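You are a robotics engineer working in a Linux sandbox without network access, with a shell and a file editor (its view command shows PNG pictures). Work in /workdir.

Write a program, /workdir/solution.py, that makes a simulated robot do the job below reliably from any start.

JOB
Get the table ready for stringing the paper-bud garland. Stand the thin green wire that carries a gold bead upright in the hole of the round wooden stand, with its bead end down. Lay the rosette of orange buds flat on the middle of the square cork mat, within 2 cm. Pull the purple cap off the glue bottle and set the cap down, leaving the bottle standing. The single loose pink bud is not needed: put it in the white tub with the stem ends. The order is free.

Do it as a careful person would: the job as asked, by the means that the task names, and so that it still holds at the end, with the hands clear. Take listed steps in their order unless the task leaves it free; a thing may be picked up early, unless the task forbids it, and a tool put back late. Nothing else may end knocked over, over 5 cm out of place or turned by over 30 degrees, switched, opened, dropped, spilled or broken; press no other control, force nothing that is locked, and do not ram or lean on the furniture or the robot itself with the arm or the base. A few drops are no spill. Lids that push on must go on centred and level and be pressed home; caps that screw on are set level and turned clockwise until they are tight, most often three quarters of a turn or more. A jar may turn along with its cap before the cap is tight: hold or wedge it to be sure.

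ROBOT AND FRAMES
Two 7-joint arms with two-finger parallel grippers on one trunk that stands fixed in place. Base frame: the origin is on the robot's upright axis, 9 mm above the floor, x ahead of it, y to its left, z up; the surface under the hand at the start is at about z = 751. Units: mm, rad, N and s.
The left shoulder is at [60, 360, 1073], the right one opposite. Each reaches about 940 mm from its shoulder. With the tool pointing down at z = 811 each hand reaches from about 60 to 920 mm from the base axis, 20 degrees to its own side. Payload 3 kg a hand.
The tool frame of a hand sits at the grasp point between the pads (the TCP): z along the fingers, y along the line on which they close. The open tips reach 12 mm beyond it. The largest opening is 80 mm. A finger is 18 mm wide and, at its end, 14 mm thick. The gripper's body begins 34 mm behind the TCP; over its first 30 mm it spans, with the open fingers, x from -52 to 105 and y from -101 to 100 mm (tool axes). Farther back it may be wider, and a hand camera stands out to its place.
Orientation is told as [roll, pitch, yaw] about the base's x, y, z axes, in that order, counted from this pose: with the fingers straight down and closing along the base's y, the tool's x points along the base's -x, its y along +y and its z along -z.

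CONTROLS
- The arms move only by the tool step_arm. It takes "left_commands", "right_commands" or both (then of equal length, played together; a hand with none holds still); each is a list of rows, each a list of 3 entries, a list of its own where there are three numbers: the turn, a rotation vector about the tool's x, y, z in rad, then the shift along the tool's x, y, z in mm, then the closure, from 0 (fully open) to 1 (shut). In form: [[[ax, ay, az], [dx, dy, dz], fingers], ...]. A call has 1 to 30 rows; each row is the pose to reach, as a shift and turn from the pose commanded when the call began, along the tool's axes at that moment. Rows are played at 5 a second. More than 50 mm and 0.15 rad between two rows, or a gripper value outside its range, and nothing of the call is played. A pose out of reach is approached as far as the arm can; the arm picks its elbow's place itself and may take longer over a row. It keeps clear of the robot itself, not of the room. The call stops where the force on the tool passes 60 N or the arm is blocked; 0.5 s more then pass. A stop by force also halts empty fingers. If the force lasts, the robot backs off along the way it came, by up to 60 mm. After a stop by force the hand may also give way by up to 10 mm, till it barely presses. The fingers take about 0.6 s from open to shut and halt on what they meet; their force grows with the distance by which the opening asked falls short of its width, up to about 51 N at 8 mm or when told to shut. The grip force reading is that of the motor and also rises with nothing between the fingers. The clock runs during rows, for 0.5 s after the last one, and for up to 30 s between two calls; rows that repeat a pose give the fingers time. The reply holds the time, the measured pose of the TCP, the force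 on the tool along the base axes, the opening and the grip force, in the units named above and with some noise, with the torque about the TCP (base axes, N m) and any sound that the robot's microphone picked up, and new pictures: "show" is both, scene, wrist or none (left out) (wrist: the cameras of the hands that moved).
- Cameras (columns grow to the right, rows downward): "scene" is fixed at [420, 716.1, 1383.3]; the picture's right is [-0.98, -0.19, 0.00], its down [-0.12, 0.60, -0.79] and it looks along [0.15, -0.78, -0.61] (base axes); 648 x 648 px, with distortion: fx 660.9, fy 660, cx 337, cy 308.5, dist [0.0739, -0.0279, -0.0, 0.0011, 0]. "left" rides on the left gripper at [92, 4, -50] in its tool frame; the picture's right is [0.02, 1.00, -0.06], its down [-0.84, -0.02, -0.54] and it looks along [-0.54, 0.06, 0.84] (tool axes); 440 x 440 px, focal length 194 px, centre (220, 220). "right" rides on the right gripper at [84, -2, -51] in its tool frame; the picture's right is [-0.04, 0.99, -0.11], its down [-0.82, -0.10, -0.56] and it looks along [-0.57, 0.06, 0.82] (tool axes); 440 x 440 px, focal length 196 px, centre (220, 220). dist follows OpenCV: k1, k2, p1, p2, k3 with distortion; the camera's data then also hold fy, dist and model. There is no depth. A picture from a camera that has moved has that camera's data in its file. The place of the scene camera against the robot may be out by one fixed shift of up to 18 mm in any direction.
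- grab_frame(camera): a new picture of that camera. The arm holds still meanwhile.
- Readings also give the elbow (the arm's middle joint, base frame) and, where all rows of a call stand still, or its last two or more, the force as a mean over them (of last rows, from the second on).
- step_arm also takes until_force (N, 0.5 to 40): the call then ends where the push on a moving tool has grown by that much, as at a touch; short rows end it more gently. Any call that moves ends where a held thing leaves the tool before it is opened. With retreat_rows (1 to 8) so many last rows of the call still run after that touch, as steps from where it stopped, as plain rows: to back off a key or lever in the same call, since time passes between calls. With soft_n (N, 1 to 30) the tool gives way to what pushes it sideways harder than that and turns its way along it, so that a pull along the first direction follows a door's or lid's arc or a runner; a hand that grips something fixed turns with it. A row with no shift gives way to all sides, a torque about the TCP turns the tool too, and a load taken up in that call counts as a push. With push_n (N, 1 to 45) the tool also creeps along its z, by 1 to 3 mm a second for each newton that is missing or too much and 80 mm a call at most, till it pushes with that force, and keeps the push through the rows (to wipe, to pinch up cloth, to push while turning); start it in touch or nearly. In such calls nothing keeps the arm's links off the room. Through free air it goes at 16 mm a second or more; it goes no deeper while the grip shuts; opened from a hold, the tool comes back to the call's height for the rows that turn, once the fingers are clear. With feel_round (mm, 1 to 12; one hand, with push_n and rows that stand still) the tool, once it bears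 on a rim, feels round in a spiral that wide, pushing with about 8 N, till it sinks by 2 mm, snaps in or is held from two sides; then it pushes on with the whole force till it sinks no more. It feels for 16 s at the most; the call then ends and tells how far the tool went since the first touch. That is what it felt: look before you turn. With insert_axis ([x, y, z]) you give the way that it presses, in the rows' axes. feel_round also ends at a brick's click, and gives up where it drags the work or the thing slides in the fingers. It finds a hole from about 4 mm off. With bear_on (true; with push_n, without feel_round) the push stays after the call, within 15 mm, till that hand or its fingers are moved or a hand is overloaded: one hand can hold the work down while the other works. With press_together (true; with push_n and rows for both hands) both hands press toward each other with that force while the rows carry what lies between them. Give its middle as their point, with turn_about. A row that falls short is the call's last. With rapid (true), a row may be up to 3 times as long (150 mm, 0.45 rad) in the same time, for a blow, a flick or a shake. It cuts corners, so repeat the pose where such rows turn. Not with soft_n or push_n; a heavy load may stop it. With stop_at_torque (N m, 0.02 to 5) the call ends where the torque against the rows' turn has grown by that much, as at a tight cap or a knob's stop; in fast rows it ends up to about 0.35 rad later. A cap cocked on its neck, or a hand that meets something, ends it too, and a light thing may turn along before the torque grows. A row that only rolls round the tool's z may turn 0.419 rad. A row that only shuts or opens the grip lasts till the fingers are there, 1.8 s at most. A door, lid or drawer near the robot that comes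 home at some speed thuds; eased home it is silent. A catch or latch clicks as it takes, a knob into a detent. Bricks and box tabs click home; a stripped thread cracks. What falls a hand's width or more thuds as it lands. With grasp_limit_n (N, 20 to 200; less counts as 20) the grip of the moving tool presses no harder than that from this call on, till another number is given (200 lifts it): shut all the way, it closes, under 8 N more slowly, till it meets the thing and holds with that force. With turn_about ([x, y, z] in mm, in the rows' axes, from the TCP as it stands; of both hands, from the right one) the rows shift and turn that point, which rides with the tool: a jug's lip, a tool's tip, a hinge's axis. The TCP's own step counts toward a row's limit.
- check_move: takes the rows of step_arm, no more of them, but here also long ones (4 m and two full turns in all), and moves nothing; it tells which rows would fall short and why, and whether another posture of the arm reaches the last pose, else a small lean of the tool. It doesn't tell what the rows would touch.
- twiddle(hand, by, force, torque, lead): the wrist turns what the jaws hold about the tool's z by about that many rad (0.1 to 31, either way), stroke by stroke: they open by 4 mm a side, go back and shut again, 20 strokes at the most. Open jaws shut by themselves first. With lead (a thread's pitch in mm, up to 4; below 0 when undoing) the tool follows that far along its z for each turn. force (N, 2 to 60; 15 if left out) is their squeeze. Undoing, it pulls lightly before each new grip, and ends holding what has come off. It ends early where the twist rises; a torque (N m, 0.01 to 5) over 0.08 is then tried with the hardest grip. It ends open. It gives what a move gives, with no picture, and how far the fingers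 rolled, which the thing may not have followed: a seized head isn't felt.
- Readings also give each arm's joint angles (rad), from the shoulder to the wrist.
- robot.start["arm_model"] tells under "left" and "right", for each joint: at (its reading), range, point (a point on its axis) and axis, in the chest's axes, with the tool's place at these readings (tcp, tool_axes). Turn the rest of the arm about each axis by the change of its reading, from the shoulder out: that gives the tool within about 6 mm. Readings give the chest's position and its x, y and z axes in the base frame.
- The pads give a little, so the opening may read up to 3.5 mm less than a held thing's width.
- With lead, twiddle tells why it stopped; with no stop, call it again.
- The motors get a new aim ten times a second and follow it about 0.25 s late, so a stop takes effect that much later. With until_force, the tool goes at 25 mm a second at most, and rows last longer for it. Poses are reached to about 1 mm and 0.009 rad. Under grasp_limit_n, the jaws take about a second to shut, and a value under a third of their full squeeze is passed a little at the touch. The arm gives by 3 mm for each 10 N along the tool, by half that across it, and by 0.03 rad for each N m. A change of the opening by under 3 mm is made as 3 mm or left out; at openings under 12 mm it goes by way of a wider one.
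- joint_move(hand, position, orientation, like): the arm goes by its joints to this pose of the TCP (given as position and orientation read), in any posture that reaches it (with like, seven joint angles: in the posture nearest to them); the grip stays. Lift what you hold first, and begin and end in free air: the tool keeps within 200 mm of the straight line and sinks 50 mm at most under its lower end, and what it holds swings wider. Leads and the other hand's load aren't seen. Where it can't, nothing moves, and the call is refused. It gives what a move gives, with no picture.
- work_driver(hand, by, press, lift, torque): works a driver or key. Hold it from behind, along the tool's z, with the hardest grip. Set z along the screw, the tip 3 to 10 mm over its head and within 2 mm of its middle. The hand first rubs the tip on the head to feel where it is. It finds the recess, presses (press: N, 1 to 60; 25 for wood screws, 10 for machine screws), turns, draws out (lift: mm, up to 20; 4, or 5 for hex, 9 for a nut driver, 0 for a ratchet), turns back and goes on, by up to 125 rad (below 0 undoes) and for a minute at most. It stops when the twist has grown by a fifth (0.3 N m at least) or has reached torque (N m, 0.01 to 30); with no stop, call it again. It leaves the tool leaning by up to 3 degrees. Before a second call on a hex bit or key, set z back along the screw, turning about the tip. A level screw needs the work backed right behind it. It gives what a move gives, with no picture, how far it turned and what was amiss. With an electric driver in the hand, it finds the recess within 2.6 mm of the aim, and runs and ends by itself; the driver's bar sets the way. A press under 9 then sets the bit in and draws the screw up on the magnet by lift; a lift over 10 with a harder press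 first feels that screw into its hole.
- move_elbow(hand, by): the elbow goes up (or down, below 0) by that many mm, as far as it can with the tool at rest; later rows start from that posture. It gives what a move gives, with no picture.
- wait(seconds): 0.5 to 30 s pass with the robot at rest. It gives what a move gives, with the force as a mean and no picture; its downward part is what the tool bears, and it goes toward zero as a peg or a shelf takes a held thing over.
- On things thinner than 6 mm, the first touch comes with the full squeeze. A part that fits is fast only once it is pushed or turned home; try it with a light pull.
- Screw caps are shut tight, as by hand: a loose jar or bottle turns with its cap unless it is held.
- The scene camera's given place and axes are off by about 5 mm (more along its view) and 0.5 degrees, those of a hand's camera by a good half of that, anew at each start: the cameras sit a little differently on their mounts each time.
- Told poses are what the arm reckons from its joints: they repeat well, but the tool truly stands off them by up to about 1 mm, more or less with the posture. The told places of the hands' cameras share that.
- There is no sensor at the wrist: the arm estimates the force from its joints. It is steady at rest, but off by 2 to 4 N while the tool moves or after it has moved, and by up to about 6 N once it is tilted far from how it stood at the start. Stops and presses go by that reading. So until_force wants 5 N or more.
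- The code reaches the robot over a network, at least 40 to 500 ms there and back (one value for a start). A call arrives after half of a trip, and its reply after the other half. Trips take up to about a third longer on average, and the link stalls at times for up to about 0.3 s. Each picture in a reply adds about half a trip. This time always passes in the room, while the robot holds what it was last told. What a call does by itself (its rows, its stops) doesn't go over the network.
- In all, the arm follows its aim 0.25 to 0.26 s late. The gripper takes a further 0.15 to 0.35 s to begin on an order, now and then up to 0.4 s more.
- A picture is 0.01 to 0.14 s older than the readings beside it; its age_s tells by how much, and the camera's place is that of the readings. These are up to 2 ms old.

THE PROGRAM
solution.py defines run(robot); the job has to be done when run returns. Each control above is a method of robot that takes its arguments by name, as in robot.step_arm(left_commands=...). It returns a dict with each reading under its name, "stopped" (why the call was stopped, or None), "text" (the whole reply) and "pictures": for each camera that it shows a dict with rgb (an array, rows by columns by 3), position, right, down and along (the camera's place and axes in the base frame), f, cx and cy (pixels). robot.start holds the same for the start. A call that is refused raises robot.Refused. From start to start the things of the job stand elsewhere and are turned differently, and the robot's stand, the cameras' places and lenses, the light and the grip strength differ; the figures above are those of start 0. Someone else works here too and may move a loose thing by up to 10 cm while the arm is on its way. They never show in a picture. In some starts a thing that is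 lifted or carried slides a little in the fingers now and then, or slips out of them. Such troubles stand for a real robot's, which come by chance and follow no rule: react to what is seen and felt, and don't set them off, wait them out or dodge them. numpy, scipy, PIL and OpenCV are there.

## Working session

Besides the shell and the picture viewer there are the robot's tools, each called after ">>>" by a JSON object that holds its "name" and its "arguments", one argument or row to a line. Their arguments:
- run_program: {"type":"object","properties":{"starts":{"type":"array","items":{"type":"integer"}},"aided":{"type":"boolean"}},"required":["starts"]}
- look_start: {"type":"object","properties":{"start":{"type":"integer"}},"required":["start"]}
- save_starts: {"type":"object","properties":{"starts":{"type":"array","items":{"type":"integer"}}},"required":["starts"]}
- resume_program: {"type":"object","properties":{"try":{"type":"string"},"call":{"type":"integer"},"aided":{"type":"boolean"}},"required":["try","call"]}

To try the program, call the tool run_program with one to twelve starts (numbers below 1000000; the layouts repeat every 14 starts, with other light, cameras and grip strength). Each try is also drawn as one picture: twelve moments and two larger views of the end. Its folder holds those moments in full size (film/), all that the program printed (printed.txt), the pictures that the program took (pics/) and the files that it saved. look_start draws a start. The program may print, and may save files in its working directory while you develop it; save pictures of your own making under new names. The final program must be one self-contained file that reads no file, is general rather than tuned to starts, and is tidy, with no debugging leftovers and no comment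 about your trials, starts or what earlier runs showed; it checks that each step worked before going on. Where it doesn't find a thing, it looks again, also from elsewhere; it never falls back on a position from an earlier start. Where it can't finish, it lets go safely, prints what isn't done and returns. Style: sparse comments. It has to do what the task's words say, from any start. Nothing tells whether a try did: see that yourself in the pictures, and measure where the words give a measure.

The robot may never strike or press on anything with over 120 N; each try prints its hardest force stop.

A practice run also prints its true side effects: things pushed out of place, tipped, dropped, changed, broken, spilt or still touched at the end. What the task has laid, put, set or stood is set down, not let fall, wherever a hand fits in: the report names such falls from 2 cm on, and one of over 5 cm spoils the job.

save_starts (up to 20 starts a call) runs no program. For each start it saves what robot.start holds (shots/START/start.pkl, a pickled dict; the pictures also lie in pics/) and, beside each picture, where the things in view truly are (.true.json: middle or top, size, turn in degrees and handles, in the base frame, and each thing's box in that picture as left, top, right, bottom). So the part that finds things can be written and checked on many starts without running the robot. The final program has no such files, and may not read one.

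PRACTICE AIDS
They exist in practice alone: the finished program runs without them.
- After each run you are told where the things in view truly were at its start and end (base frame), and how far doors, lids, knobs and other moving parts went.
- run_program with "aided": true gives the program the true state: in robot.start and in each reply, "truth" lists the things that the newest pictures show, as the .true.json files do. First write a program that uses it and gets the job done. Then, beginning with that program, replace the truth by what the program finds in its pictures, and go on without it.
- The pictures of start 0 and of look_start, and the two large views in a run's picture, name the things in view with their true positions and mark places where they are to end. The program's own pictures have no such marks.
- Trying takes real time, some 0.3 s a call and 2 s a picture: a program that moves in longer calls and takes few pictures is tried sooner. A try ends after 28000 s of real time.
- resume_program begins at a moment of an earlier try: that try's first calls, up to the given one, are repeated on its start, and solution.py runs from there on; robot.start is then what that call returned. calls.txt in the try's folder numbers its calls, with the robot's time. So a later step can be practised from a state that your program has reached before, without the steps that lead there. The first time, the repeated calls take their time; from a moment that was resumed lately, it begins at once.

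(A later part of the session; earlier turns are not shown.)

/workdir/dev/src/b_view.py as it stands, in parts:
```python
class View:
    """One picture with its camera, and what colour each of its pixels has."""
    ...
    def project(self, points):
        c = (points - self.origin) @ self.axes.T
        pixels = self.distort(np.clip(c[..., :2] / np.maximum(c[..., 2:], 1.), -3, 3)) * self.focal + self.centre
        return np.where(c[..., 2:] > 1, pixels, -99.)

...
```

```bash
cd /workdir && cat dev/lib0.py dev/kin.py dev/lib1.py dev/mont.py dev/crop.py; cat solution.py | tail -40
```

```text
import numpy as np, cv2, pickle, time
from scipy.spatial.transform import Rotation as Rot
R0=np.diag([-1.,1,-1])
def ori(r): return Rot.from_euler('xyz',r).as_matrix()@R0
def rpy(R): return Rot.from_matrix(R@R0.T).as_euler('xyz')
def rv(v): return Rot.from_rotvec(v).as_matrix()
def tool(yaw=0,pitch=0,spin=0):
    return rv([0,0,np.radians(yaw)])@rv([0,-np.radians(pitch),0])@R0@rv([0,0,np.radians(spin)])
class B:
    def __init__(s,robot):
        s.r=robot; s.last=robot.start; s.g={'left':0,'right':0}; s.log=[]
        for h in s.g: s.g[h]=0 if robot.start[h+'_finger_gap']>70 else 1
    def pose(s,h): return np.array(s.last[h+'_position']),ori(s.last[h+'_orientation'])
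    def rows(s,h,p,R,g=None,step=45,ang=0.14):
        p0,Q=s.pose(h)
        if R is None: R=Q
        if g is not None: s.g[h]=g
        d=Q.T@(np.array(p)-p0); w=Rot.from_matrix(Q.T@R).as_rotvec()
        n=int(max(1,np.ceil(np.linalg.norm(d)/step),np.ceil(np.linalg.norm(w)/ang)))
        return [[list(w*(i+1)/n),list(d*(i+1)/n),s.g[h]] for i in range(n)]
    def go(s,h,p,R=None,g=None,step=45,ang=.14,hold=0,**k):
        rows=s.rows(h,p,R,g,step,ang); rows+=[rows[-1]]*hold
        s.last=s.r.step_arm(**{h+'_commands':rows[:30]},**k)
        q,Q=s.pose(h)
        print(h,'->',np.round(p,1),'at',q,'ang',np.round(np.linalg.norm(Rot.from_matrix(Q.T@(R if R is not None else Q)).as_rotvec()),3),'F',s.last[h+'_contact_force'],'gap',s.last[h+'_finger_gap'],s.last[h+'_grasp_force'],'stop',s.last['stopped'],'q',s.last[h+'_joint angles'])
        if len(rows)>30 and not s.last['stopped']: return s.go(h,p,R,g,step,ang,hold,**k)
        return s.last
    def grip(s,h,g,n=4,**k):
        s.g[h]=g
        s.last=s.r.step_arm(**{h+'_commands':[[[0,0,0],[0,0,0],g]]*n},**k)
        print(h,'grip',g,'gap',s.last[h+'_finger_gap'],s.last[h+'_grasp_force'],s.last[h+'_contact_force'],s.last['stopped'])
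    def pic(s,c,tag=''):
        r=s.r.grab_frame(camera=c)
        s.log.append((tag,c,r)); print('pic',len(s.log),tag,c)
        return r
    def save(s): pickle.dump(s.log,open('log.pkl','wb'))
def truth(rep,name,near=None):
    T=rep['truth']; T=T['things'] if isinstance(T,dict) else T
    L=[t for t in T if t['name']==name and 'centre' in t]
    if near is not None: L.sort(key=lambda t:np.linalg.norm(np.array(t['centre'][:2])-near))
    return L[0]
class Arm:
    def __init__(s, model, chest):
        s.at = np.array(model['at']); s.lo, s.hi = np.array(model['range']).T
        s.point = np.array(model['point']) + chest; s.axis = np.array(model['axis'])
        s.axis /= np.linalg.norm(s.axis, axis=1)[:, None]
        s.tcp = np.array(model['tcp']) + chest
        s.axes = Rot.from_matrix(np.array(model['tool_axes']).T).as_matrix()
        s.K = [np.cross(np.eye(3), a) for a in s.axis]
    def fk(s, q):
        q = np.atleast_2d(q); n = len(q)
        R = np.tile(np.eye(3), (n, 1, 1)); t = np.zeros((n, 3)); P = []; A = []
        for j in range(7):
            p = R @ s.point[j] + t
            P.append(p); A.append(R @ s.axis[j])
            d = (q[:, j] - s.at[j])[:, None, None]
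            R = R @ (np.eye(3) + np.sin(d) * s.K[j] + (1 - np.cos(d)) * s.K[j] @ s.K[j])
            t = p - R @ s.point[j]
        return R @ s.tcp + t, R @ s.axes, np.stack(P, 1), np.stack(A, 1)
    def ik(s, p, R, seed, it=60):
        n = len(p); q = np.broadcast_to(seed, (n, 7)).copy()
        mid = np.array([0, .3, 0, 1.6, 0, 1.2, -.8])
        for k in range(it):
            c, Q, P, A = s.fk(q)
            e = np.c_[(p - c) / 300, Rot.from_matrix(R @ Q.transpose(0, 2, 1)).as_rotvec()]
            J = np.concatenate([np.cross(A, c[:, None] - P) / 300, A], 2).transpose(0, 2, 1)
            Ji = J.transpose(0, 2, 1) @ np.linalg.inv(J @ J.transpose(0, 2, 1) + (0.02 if k<it-15 else 0.002) * np.eye(6))
            pull = np.zeros((n, 7)); pull[:, 2] = -0.15 * q[:, 2]
            pull += 0.6 * (np.maximum(0, s.lo + .35 - q) - np.maximum(0, q - s.hi + .35))
            if k >= it - 12: pull *= 0
            dq = (Ji @ (e - (J @ pull[..., None])[..., 0])[..., None])[..., 0] + pull
            dq /= np.maximum(1, np.abs(dq).max(1) / .35)[:, None]
            q = np.clip(q + dq, s.lo + .03, s.hi - .03)
        c, Q, _, _ = s.fk(q)
        err = np.linalg.norm(p - c, axis=1) + 100 * Rot.from_matrix(R @ Q.transpose(0, 2, 1)).magnitude()
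        return q, err
class C(B):
    def __init__(s,robot):
        super().__init__(robot)
        st=robot.start
        if 'arm_model' not in st: st=pickle.load(open('/workdir/shots/0/start.pkl','rb'))
        s.A={h:Arm(st['arm_model'][h],np.array(st['chest position'])) for h in('left','right')}
    def q(s,h): return np.array(s.last[h+'_joint angles'])
    def best(s,h,p,R,std=False):
        a=s.A[h]; seeds=[np.array([0,.5,0,2,q5,.8,q7]) for q5 in(-1.5,0,1.5) for q7 in(-2.6,-.8,1)]
        q,e=a.ik(np.tile(p,(9,1)).astype(float),np.tile(R,(9,1,1)),np.array(seeds))
        m=np.minimum(np.minimum(q-a.lo,a.hi-q).min(1),.4)-abs(q[:,2])*.2-(e>1)*10-abs(q-s.q(h)).sum(1)*.03
        i=m.argmax(); print('  ik',np.round(q[i],2),round(e[i],1)); return q[i]
    def swing(s,h,p,R,**k):
        q1=s.best(h,p,R); q0=s.q(h); a=s.A[h]
        P,Q,_,_=a.fk(q0+np.linspace(0,1,200)[:,None]*(q1-q0))
        c=np.r_[0,np.cumsum(np.maximum(np.linalg.norm(np.diff(P,axis=0),axis=1)/42,Rot.from_matrix(Q[1:]@Q[:-1].transpose(0,2,1)).magnitude()/.12))]
        n=int(np.ceil(c[-1])); idx=[min(199,np.searchsorted(c,c[-1]*(i+1)/n)) for i in range(n)]
        print('  path rows',n,'min z',P[:,2].min().round())
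        while idx:
            p0,R0_=s.pose(h); part,idx=idx[:18],idx[18:]
            rows=[[list(Rot.from_matrix(R0_.T@Q[i]).as_rotvec()),list(R0_.T@(P[i]-p0)),s.g[h]] for i in part]
            s.last=s.r.step_arm(**{h+'_commands':rows},**k)
            print('  swing at',s.pose(h)[0],'want',P[part[-1]].round(1),s.last['stopped'],s.q(h),s.last['t'])
        s.go(h,p,R)
import sys,cv2,numpy as np
def mont(files,out,cols,scale=1.0):
    ims=[cv2.imread(f) for f in files]
    ims=[cv2.resize(i,None,fx=scale,fy=scale,interpolation=cv2.INTER_CUBIC if scale>1 else cv2.INTER_AREA) for i in ims]
    h=max(i.shape[0] for i in ims);w=max(i.shape[1] for i in ims)
    rows=(len(ims)+cols-1)//cols
    M=np.zeros((rows*h,cols*w,3),np.uint8)
    for k,i in enumerate(ims):
        M[k//cols*h:k//cols*h+i.shape[0],k%cols*w:k%cols*w+i.shape[1]]=i
    cv2.imwrite(out,M)
if __name__=='__main__':
    mont(sys.argv[4:],sys.argv[1],int(sys.argv[2]),float(sys.argv[3]))
import sys,cv2,numpy as np
# crop.py out cols size  file:x,y,r ...
out,cols,size=sys.argv[1],int(sys.argv[2]),int(sys.argv[3])
ims=[]
for a in sys.argv[4:]:
    f,c=a.split(':'); x,y,r=map(int,c.split(','))
    i=cv2.copyMakeBorder(cv2.imread(f),r,r,r,r,0)[y:y+2*r,x:x+2*r]
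    ims.append(cv2.resize(i,(size,size),interpolation=cv2.INTER_CUBIC))
while len(ims)%cols: ims.append(ims[0]*0)
cv2.imwrite(out,np.vstack([np.hstack(ims[k:k+cols]) for k in range(0,len(ims),cols)]))
    def pose(s,h): return np.array(s.last[h+'_position']),ori(s.last[h+'_orientation'])
    def rows(s,h,p,R,g=None,step=45,ang=0.14):
        p0,Q=s.pose(h)
        if R is None: R=Q
        if g is not None: s.g[h]=g
        d=Q.T@(np.array(p)-p0); w=Rot.from_matrix(Q.T@R).as_rotvec()
        n=int(max(1,np.ceil(np.linalg.norm(d)/step),np.ceil(np.linalg.norm(w)/ang)))
        return [[list(w*(i+1)/n),list(d*(i+1)/n),s.g[h]] for i in range(n)]
    def go(s,h,p,R=None,g=None,step=45,ang=.14,hold=0,**k):
        rows=s.rows(h,p,R,g,step,ang); rows+=[rows[-1]]*hold
        s.last=s.r.step_arm(**{h+'_commands':rows[:30]},**k)
        q,Q=s.pose(h)
        print(h,'->',np.round(p,1),'at',q,'ang',np.round(np.linalg.norm(Rot.from_matrix(Q.T@(R if R is not None else Q)).as_rotvec()),3),'F',s.last[h+'_contact_force'],'gap',s.last[h+'_finger_gap'],s.last[h+'_grasp_force'],'stop',s.last['stopped'],'q',s.last[h+'_joint angles'])
        if len(rows)>30 and not s.last['stopped']: return s.go(h,p,R,g,step,ang,hold,**k)
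        return s.last
    def grip(s,h,g,n=4,**k):
        s.g[h]=g
        s.last=s.r.step_arm(**{h+'_commands':[[[0,0,0],[0,0,0],g]]*n},**k)
        print(h,'grip',g,'gap',s.last[h+'_finger_gap'],s.last[h+'_grasp_force'],s.last[h+'_contact_force'],s.last['stopped'])
    def pic(s,c,tag=''):
        r=s.r.grab_frame(camera=c)
        s.log.append((tag,c,r)); print('pic',len(s.log),tag,c)
        return r
    def save(s): pickle.dump(s.log,open('log.pkl','wb'))
def truth(rep,name,near=None):
    T=rep['truth']; T=T['things'] if isinstance(T,dict) else T
    L=[t for t in T if t['name']==name and 'centre' in t]
    if near is not None: L.sort(key=lambda t:np.linalg.norm(np.array(t['centre'][:2])-near))
    return L[0]
def run(robot):
    b=B(robot); out=[]
    def both(l,r,show):
        a=b.rows('left',*l); c=b.rows('right',*r); n=max(len(a),len(c))+1
        b.last=robot.step_arm(left_commands=a+[a[-1]]*(n-len(a)),right_commands=c+[c[-1]]*(n-len(c)),show=show)
        out.append(b.last)
    out.append(robot.start)
    both(([520,190,1030],tool(0,-20)),([520,-190,1030],tool(0,-20)),'wrist')
    both(([720,170,1110],tool(0,-5)),([720,-170,1110],tool(0,-5)),'wrist')
    both(([400,430,1080],tool()),([400,-430,1080],tool()),'both')
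    pickle.dump(out,open('log.pkl','wb'))
```

View /workdir/start0/pics/000_scene.png

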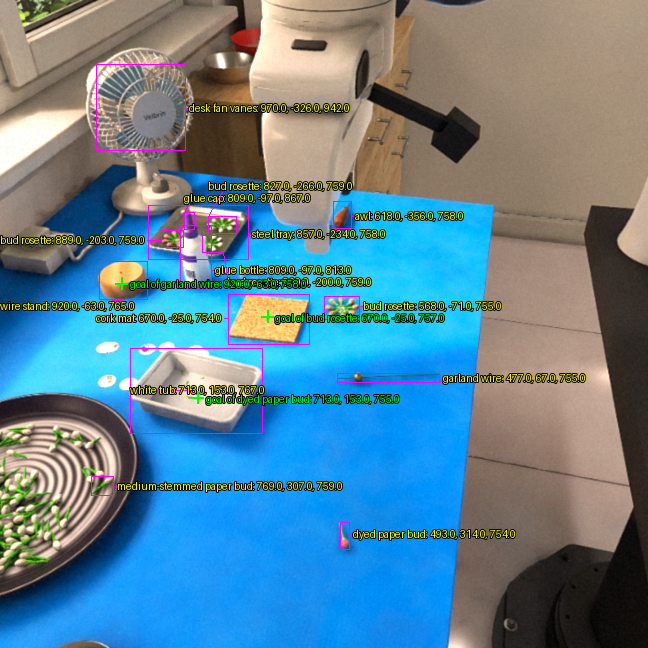

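```bash
cd /workdir && ls runs/006_start0 runs/006_start0/pics && python -c "
import pickle,numpy as np
L=pickle.load(open('dev/layouts.pkl','rb'))
for k,v in L[0].items(): print(k,v)
for l in sorted(L):
    d=L[l]
    print(l,' | '.join(n+str([round(x) for x in d[n].get('centre',[0,0,0])]) for n in d if any(w in n for w in ('tub','mat','stand','bottle','wire','pink bud','fan')) or n=='bud rosette'))
log=pickle.load(open('runs/006_start0/log.pkl','rb'))
print(log[0].keys()); print(log[1]['pictures']['left'].keys()); print(log[0]['arm_model']['left']['range'])
"; python dev/mont.py view/a.png 4 0.8 runs/006_start0/pics/*left*.png runs/006_start0/pics/*right*.png
```

```text
runs/006_start0:
calls.txt
film
film.png
log.pkl
pics
printed.txt
solution.py

runs/006_start0/pics:
000_left.json
000_left.png
000_right.json
000_right.png
000_scene.json
000_scene.png
001_left.json
001_left.png
001_right.json
001_right.png
002_left.json
002_left.png
002_right.json
002_right.png
003_left.json
003_left.png
003_right.json
003_right.png
003_scene.json
003_scene.png
garland wire {'name': 'garland wire', 'centre': [477.0, 67.0, 755.0], 'size': [12.0, 12.0, 140.0], 'yaw': -72.0, 'tilt': 93, 'foot_top_z': [746.0, 765.0], 'box': [337, 373, 439, 382]}
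wire stand {'name': 'wire stand', 'centre': [920.0, -63.0, 765.0], 'size': [70.0, 70.0, 28.0], 'yaw': 115.0, 'tilt': 0, 'foot_top_z': [751.0, 779.0], 'box': [99, 261, 147, 299]}
bud rosette {'name': 'bud rosette', 'centre': [568.0, -71.0, 755.0], 'size': [53.0, 53.0, 8.0], 'yaw': -78.0, 'tilt': 0, 'foot_top_z': [751.0, 759.0], 'box': [324, 296, 359, 319]}
glue bottle {'name': 'glue bottle', 'centre': [809.0, -97.0, 813.0], 'size': [39.0, 39.0, 124.0], 'yaw': 62.0, 'tilt': 0, 'foot_top_z': [751.0, 875.0], 'box': [180, 225, 211, 288]}
dyed paper bud {'name': 'dyed paper bud', 'centre': [493.0, 314.0, 754.0], 'size': [33.0, 7.0, 7.0], 'yaw': -68.0, 'tilt': 7, 'foot_top_z': [748.0, 759.0], 'box': [340, 522, 349, 549]}
white tub {'name': 'white tub', 'centre': [713.0, 153.0, 767.0], 'size': [102.0, 145.0, 32.0], 'yaw': -98.0, 'tilt': 0, 'foot_top_z': [751.0, 783.0], 'box': [130, 348, 262, 433]}
awl {'name': 'awl', 'centre': [618.0, -356.0, 758.0], 'size': [120.0, 22.0, 22.0], 'yaw': -92.0, 'tilt': 7, 'foot_top_z': [740.0, 776.0], 'box': [333, 201, 351, 228]}
glue cap {'name': 'glue cap', 'centre': [809.0, -97.0, 867.0], 'size': [13.0, 11.0, 24.0], 'yaw': 62.0, 'tilt': 0, 'foot_top_z': [855.0, 879.0], 'box': [184, 212, 194, 229]}
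desk fan vanes {'name': 'desk fan vanes', 'centre': [970.0, -326.0, 942.0], 'moves': 'turns', 'axis': [0.76, -0.65, 0.0], 'pivot': [991.0, -343.0, 942.0], 'now': 0.0, 'shut_open': [0.0, 180.0], 'box': [96, 64, 185, 150]}
cork mat {'name': 'cork mat', 'centre': [670.0, -25.0, 754.0], 'size': [100.0, 100.0, 6.0], 'yaw': -88.0, 'tilt': 0, 'foot_top_z': [751.0, 757.0], 'box': [228, 294, 309, 344]}
steel tray {'name': 'steel tray', 'centre': [857.0, -234.0, 758.0], 'size': [150.0, 140.0, 14.0], 'yaw': -92.0, 'tilt': 0, 'foot_top_z': [751.0, 765.0], 'box': [148, 205, 248, 259]}
medium-stemmed paper bud {'name': 'medium-stemmed paper bud', 'centre': [769.0, 307.0, 759.0], 'size': [29.0, 7.0, 7.0], 'yaw': 57.0, 'tilt': 168, 'foot_top_z': [753.0, 764.0], 'box': [91, 476, 113, 495]}
long-stemmed paper bud {'name': 'long-stemmed paper bud', 'centre': [788.0, 290.0, 758.0], 'size': [31.0, 7.0, 7.0], 'yaw': -17.0, 'tilt': 7, 'foot_top_z': [753.0, 764.0], 'box': [491, 444, 498, 465]}
steel dish {'name': 'steel dish', 'centre': [686.0, 518.0, 764.0], 'size': [91.0, 89.0, 26.0], 'yaw': -92.0, 'tilt': 0, 'foot_top_z': [751.0, 777.0], 'box': [607, 356, 651, 414]}
0 garland wire[477, 67, 755] | wire stand[920, -63, 765] | bud rosette[568, -71, 755] | glue bottle[809, -97, 813] | white tub[713, 153, 767] | desk fan vanes[970, -326, 942] | cork mat[670, -25, 754]
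1 garland wire[426, 105, 768] | wire stand[857, 15, 778] | bud rosette[391, -43, 768] | glue bottle[749, -305, 826] | white tub[639, 212, 780] | cork mat[612, 15, 767]
2 garland wire[465, 61, 771] | wire stand[912, -39, 780] | bud rosette[372, -15, 771] | glue bottle[717, -255, 828] | white tub[729, 119, 782] | cork mat[672, -60, 769] | desk fan vanes[944, -368, 957]
3 garland wire[456, 92, 769] | wire stand[825, -27, 779] | bud rosette[592, -114, 769] | glue bottle[672, -166, 827] | white tub[699, 212, 781] | cork mat[670, 22, 768]
4 garland wire[486, 52, 770] | wire stand[915, 20, 780] | bud rosette[449, -54, 770] | glue bottle[643, -230, 828] | white tub[713, 152, 782] | cork mat[690, -24, 769]
5 garland wire[403, 131, 772] | wire stand[585, -78, 782] | bud rosette[356, 35, 772] | glue bottle[493, -19, 830] | white tub[649, 270, 784] | desk fan vanes[948, -179, 959] | cork mat[617, 85, 771] | desk fan speed dial[940, -174, 815]
6 garland wire[397, 49, 759] | wire stand[686, -168, 769] | bud rosette[448, -36, 759] | glue bottle[704, -327, 817] | white tub[651, 140, 771] | cork mat[620, -48, 758]
7 garland wire[348, -32, 770] | wire stand[793, -48, 780] | bud rosette[403, -100, 770] | glue bottle[470, -207, 828] | white tub[574, 59, 782]
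8 garland wire[353, 48, 770] | wire stand[892, 59, 780] | bud rosette[381, 126, 770] | glue bottle[562, -259, 828] | white tub[627, 129, 782] | cork mat[573, -63, 769]
9 garland wire[455, 17, 764] | wire stand[604, -267, 774] | bud rosette[420, -132, 764] | glue bottle[520, -74, 822] | white tub[675, 89, 776] | desk fan vanes[916, -408, 951] | cork mat[630, -95, 763]
10 garland wire[479, 90, 772] | wire stand[938, 143, 782] | bud rosette[586, 7, 772] | glue bottle[612, -124, 830] | white tub[709, 190, 784] | cork mat[687, 11, 771]
11 garland wire[387, 82, 764] | wire stand[843, -60, 774] | bud rosette[397, -120, 764] | glue bottle[600, -110, 822] | white tub[626, 215, 776] | desk fan vanes[905, -287, 951] | desk fan speed dial[898, -281, 808]
12 garland wire[464, 136, 765] | wire stand[851, 52, 775] | bud rosette[443, 11, 765] | glue bottle[752, -287, 823] | white tub[673, 289, 777]
13 garland wire[302, -11, 772] | wire stand[516, -205, 782] | bud rosette[345, -230, 772] | glue bottle[807, -136, 830] | white tub[541, 100, 784] | desk fan vanes[807, -386, 958]
dict_keys(['stopped', 'text', 't', 'left_position', 'left_orientation', 'left_contact_force', 'left_moment', 'left_finger_gap', 'left_grasp_force', 'left_joint angles', 'left_elbow', 'right_position', 'right_orientation', 'right_contact_force', 'right_moment', 'right_finger_gap', 'right_grasp_force', 'right_joint angles', 'right_elbow', 'chest position', 'chest axes', 'truth', 'pictures', 'arm_model'])
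dict_keys(['position', 'right', 'down', 'along', 'f', 'cx', 'cy', 'age_s', 'rgb'])
[[-2.86234, 2.86234], [-1.72788, 1.72788], [-2.86234, 2.86234], [0.10472, 3.03687], [-2.86234, 2.86234], [-0.57596, 3.12414], [-3.64774, 2.07694]]
```

View /workdir/view/a.png

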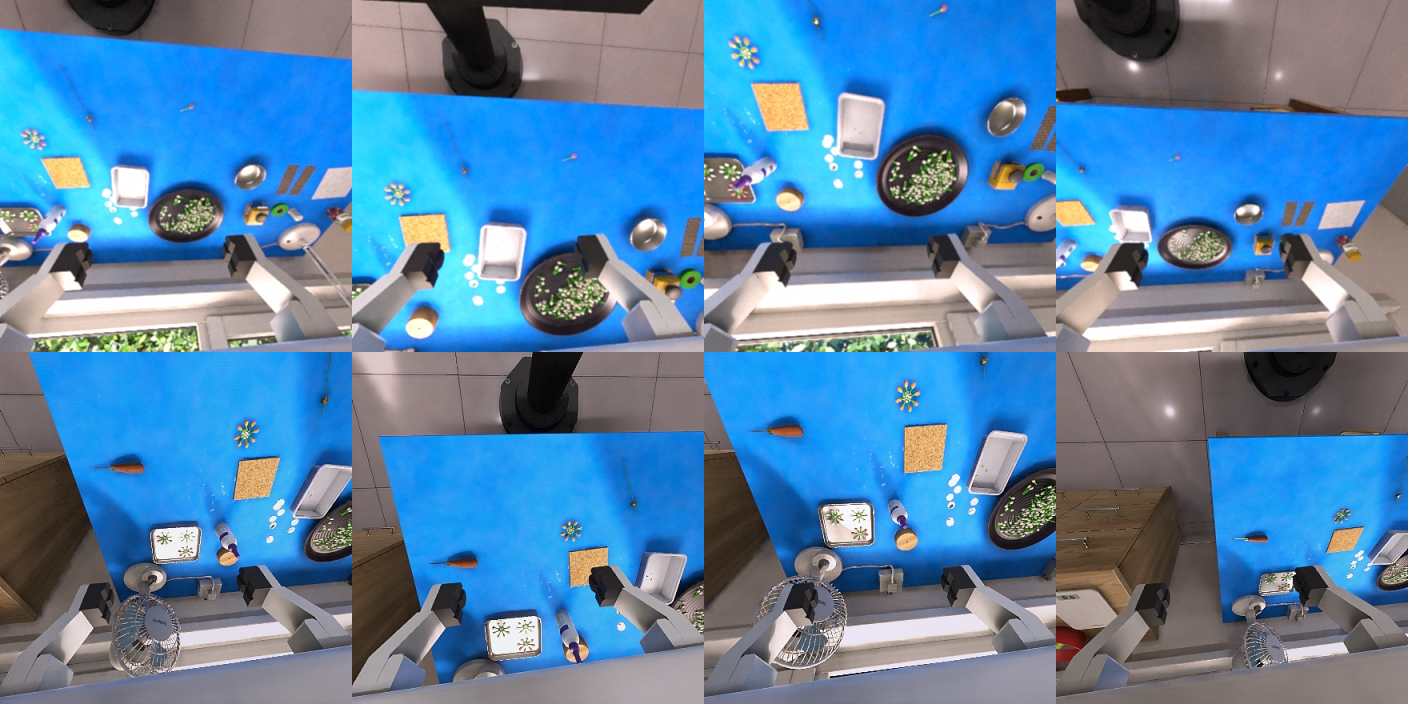

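>>> {"name": "run_program", "arguments": {
  "starts": [8,9,11,12,13,18,24],
  "aided": true
}}

```text
start 8: the program ran to its end; ended at 8 s after 3 calls; force stops 0; side effects: none; picture: runs/007_start8/film.png
truly, at the start (base frame, mm): garland wire middle [353.0, 48.0, 770.0], turned -102.0 degrees; wire stand middle [892.0, 59.0, 780.0], turned -121.0 degrees; bud rosette middle [381.0, 126.0, 770.0], turned -54.0 degrees; cork mat top [573.0, -63.0, 772.0], turned -111.0 degrees; glue bottle middle [562.0, -259.0, 828.0], turned 0.0 degrees; dyed paper bud middle [409.0, 233.0, 768.0], turned -37.0 degrees; white tub middle [627.0, 129.0, 782.0], turned -92.0 degrees; glue cap middle [562.0, -259.0, 881.0], turned 0.0 degrees; awl middle [496.0, -387.0, 773.0], turned -93.0 degrees; cork mat middle [573.0, -63.0, 769.0], turned -108.0 degrees; short-stemmed paper bud middle [649.0, 281.0, 774.0], turned -148.0 degrees; bud rosette middle [711.0, -236.0, 774.0], turned -93.0 degrees; medium-stemmed paper bud middle [651.0, 350.0, 773.0], turned 20.0 degrees; short-stemmed paper bud middle [680.0, 253.0, 775.0], turned -47.0 degrees; bud rosette middle [708.0, -301.0, 774.0], turned -76.0 degrees; short-stemmed paper bud middle [690.0, 266.0, 774.0], turned -125.0 degrees
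truly, at the end (base frame, mm): garland wire middle [353.0, 48.0, 770.0], turned -102.0 degrees; wire stand middle [892.0, 59.0, 780.0], turned -121.0 degrees; bud rosette middle [381.0, 126.0, 770.0], turned -54.0 degrees; cork mat top [573.0, -63.0, 772.0], turned -111.0 degrees; glue bottle middle [562.0, -259.0, 828.0], turned 0.0 degrees; dyed paper bud middle [409.0, 233.0, 768.0], turned -37.0 degrees; white tub middle [627.0, 129.0, 782.0], turned -92.0 degrees; glue cap middle [562.0, -259.0, 881.0], turned 0.0 degrees; awl middle [496.0, -387.0, 773.0], turned -93.0 degrees; steel dish middle [583.0, 485.0, 779.0], turned -93.0 degrees; medium-stemmed paper bud middle [651.0, 350.0, 773.0], turned 20.0 degrees; short-stemmed paper bud middle [649.0, 281.0, 774.0], turned -148.0 degrees; printed card strip middle [617.0, 634.0, 766.0], turned -89.0 degrees; paper drawer middle [418.0, 545.0, 662.0], slid to 59.7 (shut 0.0, open 300.0); medium-stemmed paper bud middle [704.0, 351.0, 773.0], turned 33.0 degrees; punch button middle [734.0, 552.0, 810.0], slid to -0.0 (shut 0.0, open 8.0)
truly, parts that move: desk fan vanes turns from 0 (shut) to 180 (open) degrees: 0 at the start, 0 to 0 on the way, 0 at the end; paper drawer slides from 0 (shut) to 300 (open) mm: 59.7 at the start, 59.7 to 59.7 on the way, 59.7 at the end; punch button slides from 0 (shut) to 8 (open) mm: -0 at the start, -0 to -0 on the way, -0 at the end

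start 9: the program ran to its end; ended at 8 s after 3 calls; force stops 0; side effects: none; picture: runs/007_start9/film.png
truly, at the start (base frame, mm): garland wire middle [455.0, 17.0, 764.0], turned -107.0 degrees; wire stand middle [604.0, -267.0, 774.0], turned -1.0 degrees; bud rosette middle [420.0, -132.0, 764.0], turned -96.0 degrees; cork mat top [630.0, -95.0, 766.0], turned -99.0 degrees; glue bottle middle [520.0, -74.0, 822.0], turned 98.0 degrees; dyed paper bud middle [553.0, 314.0, 763.0], turned 89.0 degrees; white tub middle [675.0, 89.0, 776.0], turned -70.0 degrees; glue cap middle [520.0, -74.0, 876.0], turned 98.0 degrees; awl middle [562.0, -418.0, 767.0], turned -95.0 degrees; desk fan vanes middle [916.0, -408.0, 951.0], turned to 0.0 degrees (shut 0.0, open 180.0); bud rosette middle [782.0, -274.0, 768.0], turned -95.0 degrees; bud rosette middle [777.0, -340.0, 768.0], turned -78.0 degrees; cork mat middle [630.0, -95.0, 763.0], turned -96.0 degrees; steel tray middle [809.0, -310.0, 767.0], turned -95.0 degrees; medium-stemmed paper bud middle [751.0, 236.0, 768.0], turned 54.0 degrees; bud rosette middle [842.0, -281.0, 768.0], turned -61.0 degrees
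truly, at the end (base frame, mm): garland wire middle [455.0, 17.0, 764.0], turned -107.0 degrees; wire stand middle [604.0, -267.0, 774.0], turned -1.0 degrees; bud rosette middle [420.0, -132.0, 764.0], turned -96.0 degrees; cork mat top [630.0, -95.0, 766.0], turned -99.0 degrees; glue bottle middle [520.0, -74.0, 822.0], turned 98.0 degrees; dyed paper bud middle [553.0, 314.0, 763.0], turned 89.0 degrees; white tub middle [675.0, 89.0, 776.0], turned -70.0 degrees; awl middle [562.0, -418.0, 767.0], turned -95.0 degrees; steel dish middle [680.0, 451.0, 773.0], turned -95.0 degrees; glue cap middle [520.0, -74.0, 876.0], turned 98.0 degrees
truly, parts that move: desk fan vanes turns from 0 (shut) to 180 (open) degrees: 0 at the start, 0 to 0 on the way, 0 at the end

start 11: the program ran to its end; ended at 6 s after 3 calls; force stops 0; side effects: none; picture: runs/007_start11/film.png
truly, at the start (base frame, mm): garland wire middle [387.0, 82.0, 764.0], turned -100.0 degrees; wire stand middle [843.0, -60.0, 774.0], turned -76.0 degrees; bud rosette middle [397.0, -120.0, 764.0], turned 109.0 degrees; cork mat top [594.0, 10.0, 766.0], turned -88.0 degrees; glue bottle middle [600.0, -110.0, 822.0], turned -12.0 degrees; dyed paper bud middle [541.0, 341.0, 763.0], turned 50.0 degrees; white tub middle [626.0, 215.0, 776.0], turned -88.0 degrees; glue cap middle [600.0, -110.0, 876.0], turned -12.0 degrees; awl middle [554.0, -329.0, 768.0], turned -90.0 degrees; bud rosette middle [760.0, -232.0, 768.0], turned -73.0 degrees; desk fan vanes middle [905.0, -287.0, 951.0], turned to 0.0 degrees (shut 0.0, open 180.0); bud rosette middle [760.0, -166.0, 768.0], turned -90.0 degrees; steel tray middle [790.0, -199.0, 767.0], turned -90.0 degrees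; bud rosette middle [820.0, -167.0, 768.0], turned -56.0 degrees; desk fan speed dial middle [898.0, -281.0, 808.0], turned to 0.0 degrees (shut 0.0, open 120.0); printed card disc middle [654.0, 126.0, 761.0], turned -47.0 degrees
truly, at the end (base frame, mm): garland wire middle [387.0, 82.0, 764.0], turned -100.0 degrees; wire stand middle [843.0, -60.0, 774.0], turned -76.0 degrees; bud rosette middle [397.0, -120.0, 764.0], turned 109.0 degrees; cork mat top [594.0, 10.0, 766.0], turned -88.0 degrees; glue bottle middle [600.0, -110.0, 822.0], turned -12.0 degrees; dyed paper bud middle [541.0, 341.0, 763.0], turned 50.0 degrees; white tub middle [626.0, 215.0, 776.0], turned -88.0 degrees; awl middle [554.0, -329.0, 768.0], turned -90.0 degrees; steel dish middle [594.0, 547.0, 774.0], turned -90.0 degrees; medium-stemmed paper bud middle [696.0, 411.0, 768.0], turned -41.0 degrees; medium-stemmed paper bud middle [684.0, 339.0, 768.0], turned 59.0 degrees; glue cap middle [600.0, -110.0, 876.0], turned -12.0 degrees; medium-stemmed paper bud middle [700.0, 384.0, 768.0], turned -70.0 degrees; medium-stemmed paper bud middle [710.0, 401.0, 768.0], turned -58.0 degrees; long-stemmed paper bud middle [705.0, 438.0, 769.0], turned -162.0 degrees; long-stemmed paper bud middle [705.0, 432.0, 768.0], turned -175.0 degrees
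truly, parts that move: desk fan vanes turns from 0 (shut) to 180 (open) degrees: 0 at the start, 0 to 0 on the way, 0 at the end; desk fan speed dial turns from 0 (shut) to 120 (open) degrees: 0 at the start, 0 to 0 on the way, 0 at the end

start 12: the program ran to its end; ended at 7 s after 3 calls; force stops 0; side effects: none; picture: runs/007_start12/film.png
truly, at the start (base frame, mm): garland wire middle [464.0, 136.0, 765.0], turned -89.0 degrees; wire stand middle [851.0, 52.0, 775.0], turned -100.0 degrees; bud rosette middle [443.0, 11.0, 765.0], turned 97.0 degrees; cork mat top [658.0, 70.0, 767.0], turned -76.0 degrees; glue bottle middle [752.0, -287.0, 823.0], turned 159.0 degrees; dyed paper bud middle [394.0, 450.0, 763.0], turned 47.0 degrees; white tub middle [673.0, 289.0, 777.0], turned -93.0 degrees; glue cap middle [752.0, -287.0, 877.0], turned 159.0 degrees; awl middle [661.0, -258.0, 768.0], turned -84.0 degrees; medium-stemmed paper bud middle [712.0, 421.0, 768.0], turned 66.0 degrees; long-stemmed paper bud middle [733.0, 407.0, 768.0], turned -8.0 degrees; printed card disc middle [732.0, 190.0, 761.0], turned -45.0 degrees; white card disc middle [747.0, 211.0, 761.0], turned -84.0 degrees; medium-stemmed paper bud middle [735.0, 414.0, 768.0], turned -28.0 degrees; short-stemmed paper bud middle [759.0, 371.0, 769.0], turned -102.0 degrees; printed card disc middle [749.0, 180.0, 762.0], turned -137.0 degrees
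truly, at the end (base frame, mm): garland wire middle [464.0, 136.0, 765.0], turned -89.0 degrees; wire stand middle [851.0, 52.0, 775.0], turned -100.0 degrees; bud rosette middle [443.0, 11.0, 765.0], turned 97.0 degrees; cork mat top [658.0, 70.0, 767.0], turned -76.0 degrees; glue bottle middle [752.0, -287.0, 823.0], turned 159.0 degrees; dyed paper bud middle [394.0, 450.0, 763.0], turned 47.0 degrees; white tub middle [673.0, 289.0, 777.0], turned -93.0 degrees; steel dish middle [598.0, 617.0, 775.0], turned -84.0 degrees; glue cap middle [752.0, -287.0, 877.0], turned 159.0 degrees; medium-stemmed paper bud middle [712.0, 421.0, 768.0], turned 66.0 degrees; medium-stemmed paper bud middle [715.0, 494.0, 769.0], turned -34.0 degrees; medium-stemmed paper bud middle [722.0, 467.0, 769.0], turned -64.0 degrees; awl middle [661.0, -258.0, 768.0], turned -84.0 degrees; long-stemmed paper bud middle [733.0, 407.0, 768.0], turned -8.0 degrees
truly, parts that move: desk fan vanes turns from 0 (shut) to 180 (open) degrees: 0 at the start, 0 to 0 on the way, 0 at the end

start 13: the program ran to its end; ended at 7 s after 3 calls; force stops 0; side effects: none; picture: runs/007_start13/film.png
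truly, at the start (base frame, mm): garland wire middle [302.0, -11.0, 772.0], turned -79.0 degrees; wire stand middle [516.0, -205.0, 782.0], turned 60.0 degrees; bud rosette middle [345.0, -230.0, 772.0], turned 97.0 degrees; cork mat top [506.0, -81.0, 774.0], turned -92.0 degrees; glue bottle middle [807.0, -136.0, 830.0], turned -83.0 degrees; dyed paper bud middle [507.0, 204.0, 770.0], turned -50.0 degrees; white tub middle [541.0, 100.0, 784.0], turned -69.0 degrees; desk fan vanes middle [807.0, -386.0, 958.0], turned to 0.0 degrees (shut 0.0, open 180.0); medium-stemmed paper bud middle [632.0, 276.0, 775.0], turned 72.0 degrees; medium-stemmed paper bud middle [615.0, 232.0, 775.0], turned -35.0 degrees; long-stemmed paper bud middle [617.0, 289.0, 775.0], turned 132.0 degrees; medium-stemmed paper bud middle [645.0, 305.0, 778.0], turned -66.0 degrees; medium-stemmed paper bud middle [629.0, 324.0, 782.0], turned -121.0 degrees; medium-stemmed paper bud middle [654.0, 266.0, 775.0], turned -151.0 degrees; medium-stemmed paper bud middle [645.0, 278.0, 775.0], turned -131.0 degrees; long-stemmed paper bud middle [611.0, 225.0, 775.0], turned -15.0 degrees
truly, at the end (base frame, mm): wire stand middle [516.0, -205.0, 782.0], turned 60.0 degrees; bud rosette middle [345.0, -230.0, 772.0], turned 97.0 degrees; cork mat top [506.0, -81.0, 774.0], turned -92.0 degrees; glue bottle middle [807.0, -136.0, 830.0], turned -83.0 degrees; dyed paper bud middle [507.0, 204.0, 770.0], turned -50.0 degrees; white tub middle [541.0, 100.0, 784.0], turned -69.0 degrees; awl middle [470.0, -387.0, 775.0], turned -38.0 degrees; steel dish middle [504.0, 451.0, 782.0], turned -91.0 degrees; printed card strip middle [531.0, 600.0, 768.0], turned -87.0 degrees; punch button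 middle [652.0, 523.0, 812.0], slid to -0.0 (shut 0.0, open 8.0); medium-stemmed paper bud middle [604.0, 314.0, 775.0], turned -41.0 degrees; long-stemmed paper bud middle [614.0, 340.0, 776.0], turned -163.0 degrees; long-stemmed paper bud middle [613.0, 335.0, 776.0], turned -176.0 degrees; medium-stemmed paper bud middle [629.0, 324.0, 782.0], turned -121.0 degrees; medium-stemmed paper bud middle [608.0, 287.0, 775.0], turned -71.0 degrees; medium-stemmed paper bud middle [619.0, 304.0, 775.0], turned -58.0 degrees
truly, parts that move: desk fan vanes turns from 0 (shut) to 180 (open) degrees: 0 at the start, 0 to 0 on the way, 0 at the end; punch button slides from 0 (shut) to 8 (open) mm: -0 at the start, -0 to -0 on the way, -0 at the end

start 18: the program ran to its end; ended at 7 s after 3 calls; force stops 0; side effects: none; picture: runs/007_start18/film.png
truly, at the start (base frame, mm): garland wire middle [486.0, 52.0, 770.0], turned -86.0 degrees; wire stand middle [915.0, 20.0, 780.0], turned -117.0 degrees; bud rosette middle [449.0, -54.0, 770.0], turned 6.0 degrees; cork mat top [690.0, -24.0, 772.0], turned -98.0 degrees; glue bottle middle [643.0, -230.0, 828.0], turned 83.0 degrees; dyed paper bud middle [601.0, 242.0, 769.0], turned -126.0 degrees; white tub middle [713.0, 152.0, 782.0], turned -90.0 degrees; glue cap middle [643.0, -230.0, 882.0], turned 83.0 degrees; awl middle [661.0, -370.0, 774.0], turned -88.0 degrees; bud rosette middle [864.0, -265.0, 774.0], turned -71.0 degrees; bud rosette middle [860.0, -199.0, 774.0], turned -88.0 degrees; cork mat middle [690.0, -24.0, 769.0], turned -95.0 degrees; medium-stemmed paper bud middle [762.0, 302.0, 774.0], turned 62.0 degrees; steel tray middle [891.0, -231.0, 773.0],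 turned -88.0 degrees; long-stemmed paper bud middle [782.0, 287.0, 774.0], turned -12.0 degrees; medium-stemmed paper bud middle [786.0, 294.0, 774.0], turned -32.0 degrees
truly, at the end (base frame, mm): garland wire middle [486.0, 52.0, 770.0], turned -86.0 degrees; wire stand middle [915.0, 20.0, 780.0], turned -117.0 degrees; bud rosette middle [449.0, -54.0, 770.0], turned 6.0 degrees; cork mat top [690.0, -24.0, 772.0], turned -98.0 degrees; glue bottle middle [643.0, -230.0, 828.0], turned 83.0 degrees; dyed paper bud middle [601.0, 242.0, 769.0], turned -126.0 degrees; white tub middle [713.0, 152.0, 782.0], turned -90.0 degrees; glue cap middle [643.0, -230.0, 882.0], turned 83.0 degrees; awl middle [661.0, -370.0, 774.0], turned -88.0 degrees; steel dish middle [663.0, 506.0, 780.0], turned -88.0 degrees
truly, parts that move: desk fan vanes turns from 0 (shut) to 180 (open) degrees: 0 at the start, 0 to 0 on the way, 0 at the end

start 24: the program ran to its end; ended at 7 s after 3 calls; force stops 0; side effects: none; picture: runs/007_start24/film.png
truly, at the start (base frame, mm): garland wire middle [479.0, 90.0, 772.0], turned -83.0 degrees; wire stand middle [938.0, 143.0, 782.0], turned 125.0 degrees; bud rosette middle [586.0, 7.0, 772.0], turned 89.0 degrees; cork mat top [687.0, 11.0, 774.0], turned -99.0 degrees; glue bottle middle [612.0, -124.0, 830.0], turned -11.0 degrees; dyed paper bud middle [568.0, 226.0, 771.0], turned 120.0 degrees; white tub middle [709.0, 190.0, 784.0], turned -74.0 degrees; glue cap middle [612.0, -124.0, 884.0], turned -11.0 degrees; awl middle [657.0, -317.0, 775.0], turned -86.0 degrees; cork mat middle [687.0, 11.0, 771.0], turned -96.0 degrees; medium-stemmed paper bud middle [735.0, 359.0,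 776.0], turned 64.0 degrees; long-stemmed paper bud middle [756.0, 344.0, 775.0], turned -11.0 degrees; medium-stemmed paper bud middle [759.0, 350.0, 776.0], turned -30.0 degrees; short-stemmed paper bud middle [781.0, 307.0, 776.0], turned -104.0 degrees; short-stemmed paper bud middle [801.0, 313.0, 776.0], turned -16.0 degrees; white card disc middle [762.0, 147.0, 768.0], turned -86.0 degrees
truly, at the end (base frame, mm): garland wire middle [479.0, 90.0, 772.0], turned -83.0 degrees; wire stand middle [938.0, 143.0, 782.0], turned 125.0 degrees; bud rosette middle [586.0, 7.0, 772.0], turned 89.0 degrees; cork mat top [687.0, 11.0, 774.0], turned -99.0 degrees; glue bottle middle [612.0, -124.0, 830.0], turned -11.0 degrees; dyed paper bud middle [568.0, 226.0, 771.0], turned 120.0 degrees; white tub middle [709.0, 190.0, 784.0], turned -74.0 degrees; steel dish middle [630.0, 559.0, 782.0], turned -86.0 degrees; awl middle [657.0, -317.0, 775.0], turned -86.0 degrees; glue cap middle [612.0, -124.0, 884.0], turned -11.0 degrees
truly, parts that move: desk fan vanes turns from 0 (shut) to 180 (open) degrees: 0 at the start, 0 to 0 on the way, 0 at the end
```

```bash
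cd /workdir && cat > dev/data.py <<'EOF'
import glob,pickle,re,numpy as np
LAY=pickle.load(open('/workdir/dev/layouts.pkl','rb'))
def surveys():
    out=[]
    for d in sorted(glob.glob('/workdir/runs/00[67]_start*'),key=lambda s:int(s.split('start')[1])%14):
        s=int(d.split('start')[1]); log=pickle.load(open(d+'/log.pkl','rb'))
        T=dict(LAY[s%14])
        for r in log:
            tr=r.get('truth',[]); tr=tr['things'] if isinstance(tr,dict) else tr
            for t in tr:
                if t['name']=='cork mat' and 'cork mat' not in T and 'centre' in t: T['cork mat']=t
        out.append((s,log,T))
    return out
EOF
python - <<'EOF'
import sys; sys.path.insert(0,'/workdir/dev')
from data import *
exec(open('/workdir/dev/src/a_base.py').read()); exec(open('/workdir/dev/src/b_view.py').read())
S=surveys()
rows=[]
for s,log,T in S:
    print(s,'cork mat' in T, log[0]['left_position'],log[0]['right_position'],T['white tub']['foot_top_z'][0],[T[n]['size'] for n in('glue bottle','garland wire','wire stand','bud rosette','dyed paper bud')])
for s,log,T in S[::2]:
    row=[]
    for name,r,ks in(('glue bottle',34,((1,'right'),(2,'right'),(2,'left'))),('wire stand',26,((2,'left'),(2,'right'))),('bud rosette',22,((1,'right'),)),('dyed paper bud',16,((1,'left'),)),('garland wire',46,((1,'left'),))):
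        for k,c in ks:
            v=View(log[k]['pictures'][c]); p=v.project(np.array(T[name]['centre']))
            im=cv2.getRectSubPix(v.rgb.astype(np.uint8),(2*r,2*r),(float(p[0]),float(p[1])))
            row.append(cv2.resize(im,(170,170),interpolation=cv2.INTER_CUBIC))
    rows.append(np.hstack(row))
cv2.imwrite('/workdir/view/a.png',np.vstack(rows)[...,::-1])
EOF
```

```text
0 True [513.8, 253.3, 1113.2] [619.2, -255.8, 1078.5] 751.0 [[39.0, 39.0, 124.0], [12.0, 12.0, 140.0], [70.0, 70.0, 28.0], [53.0, 53.0, 8.0], [33.0, 7.0, 7.0]]
1 True [512.8, 173.2, 1033.4] [510.1, -206.0, 1081.4] 764.0 [[39.0, 39.0, 124.0], [12.0, 12.0, 140.0], [70.0, 70.0, 28.0], [53.0, 53.0, 8.0], [33.0, 7.0, 7.0]]
2 True [556.9, 163.2, 1126.5] [497.6, -280.8, 1126.4] 766.0 [[39.0, 39.0, 124.0], [12.0, 12.0, 140.0], [70.0, 70.0, 28.0], [53.0, 53.0, 8.0], [33.0, 7.0, 7.0]]
3 True [500.3, 181.1, 1043.2] [603.9, -212.9, 1033.1] 765.0 [[39.0, 39.0, 124.0], [12.0, 12.0, 140.0], [70.0, 70.0, 28.0], [53.0, 53.0, 8.0], [33.0, 7.0, 7.0]]
18 True [582.1, 229.4, 1101.9] [627.5, -265.6, 1039.4] 766.0 [[39.0, 39.0, 124.0], [12.0, 12.0, 140.0], [70.0, 70.0, 28.0], [53.0, 53.0, 8.0], [33.0, 7.0, 7.0]]
5 True [482.3, 272.0, 1097.9] [641.9, -138.2, 1064.6] 768.0 [[39.0, 39.0, 124.0], [12.0, 12.0, 140.0], [70.0, 70.0, 28.0], [53.0, 53.0, 8.0], [33.0, 7.0, 7.0]]
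6 True [552.5, 121.3, 1081.7] [532.1, -276.5, 1084.3] 755.0 [[39.0, 39.0, 124.0], [12.0, 12.0, 140.0], [70.0, 70.0, 28.0], [53.0, 53.0, 8.0], [33.0, 7.0, 7.0]]
7 True [517.0, 94.4, 1050.5] [518.6, -330.3, 1053.4] 766.0 [[39.0, 39.0, 124.0], [12.0, 12.0, 140.0], [70.0, 70.0, 28.0], [53.0, 53.0, 8.0], [33.0, 7.0, 7.0]]
8 True [527.9, 260.9, 1059.0] [521.8, -218.9, 1027.3] 766.0 [[39.0, 39.0, 124.0], [12.0, 12.0, 140.0], [70.0, 70.0, 28.0], [53.0, 53.0, 8.0], [33.0, 7.0, 7.0]]
9 True [575.9, 268.2, 1105.8] [626.3, -265.7, 1089.5] 760.0 [[39.0, 39.0, 124.0], [12.0, 12.0, 140.0], [70.0, 70.0, 28.0], [53.0, 53.0, 8.0], [33.0, 7.0, 7.0]]
24 True [599.5, 253.0, 1125.9] [533.6, -187.5, 1043.5] 768.0 [[39.0, 39.0, 124.0], [12.0, 12.0, 140.0], [70.0, 70.0, 28.0], [53.0, 53.0, 8.0], [33.0, 7.0, 7.0]]
11 True [521.1, 204.5, 1081.7] [613.6, -256.1, 1018.9] 760.0 [[39.0, 39.0, 124.0], [12.0, 12.0, 140.0], [70.0, 70.0, 28.0], [53.0, 53.0, 8.0], [33.0, 7.0, 7.0]]
12 True [545.5, 284.1, 1097.7] [623.1, -212.8, 1098.6] 761.0 [[39.0, 39.0, 124.0], [12.0, 12.0, 140.0], [70.0, 70.0, 28.0], [53.0, 53.0, 8.0], [33.0, 7.0, 7.0]]
13 True [628.0, 255.6, 1117.5] [590.2, -344.5, 1125.5] 768.0 [[39.0, 39.0, 124.0], [12.0, 12.0, 140.0], [70.0, 70.0, 28.0], [53.0, 53.0, 8.0], [33.0, 7.0, 7.0]]
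```

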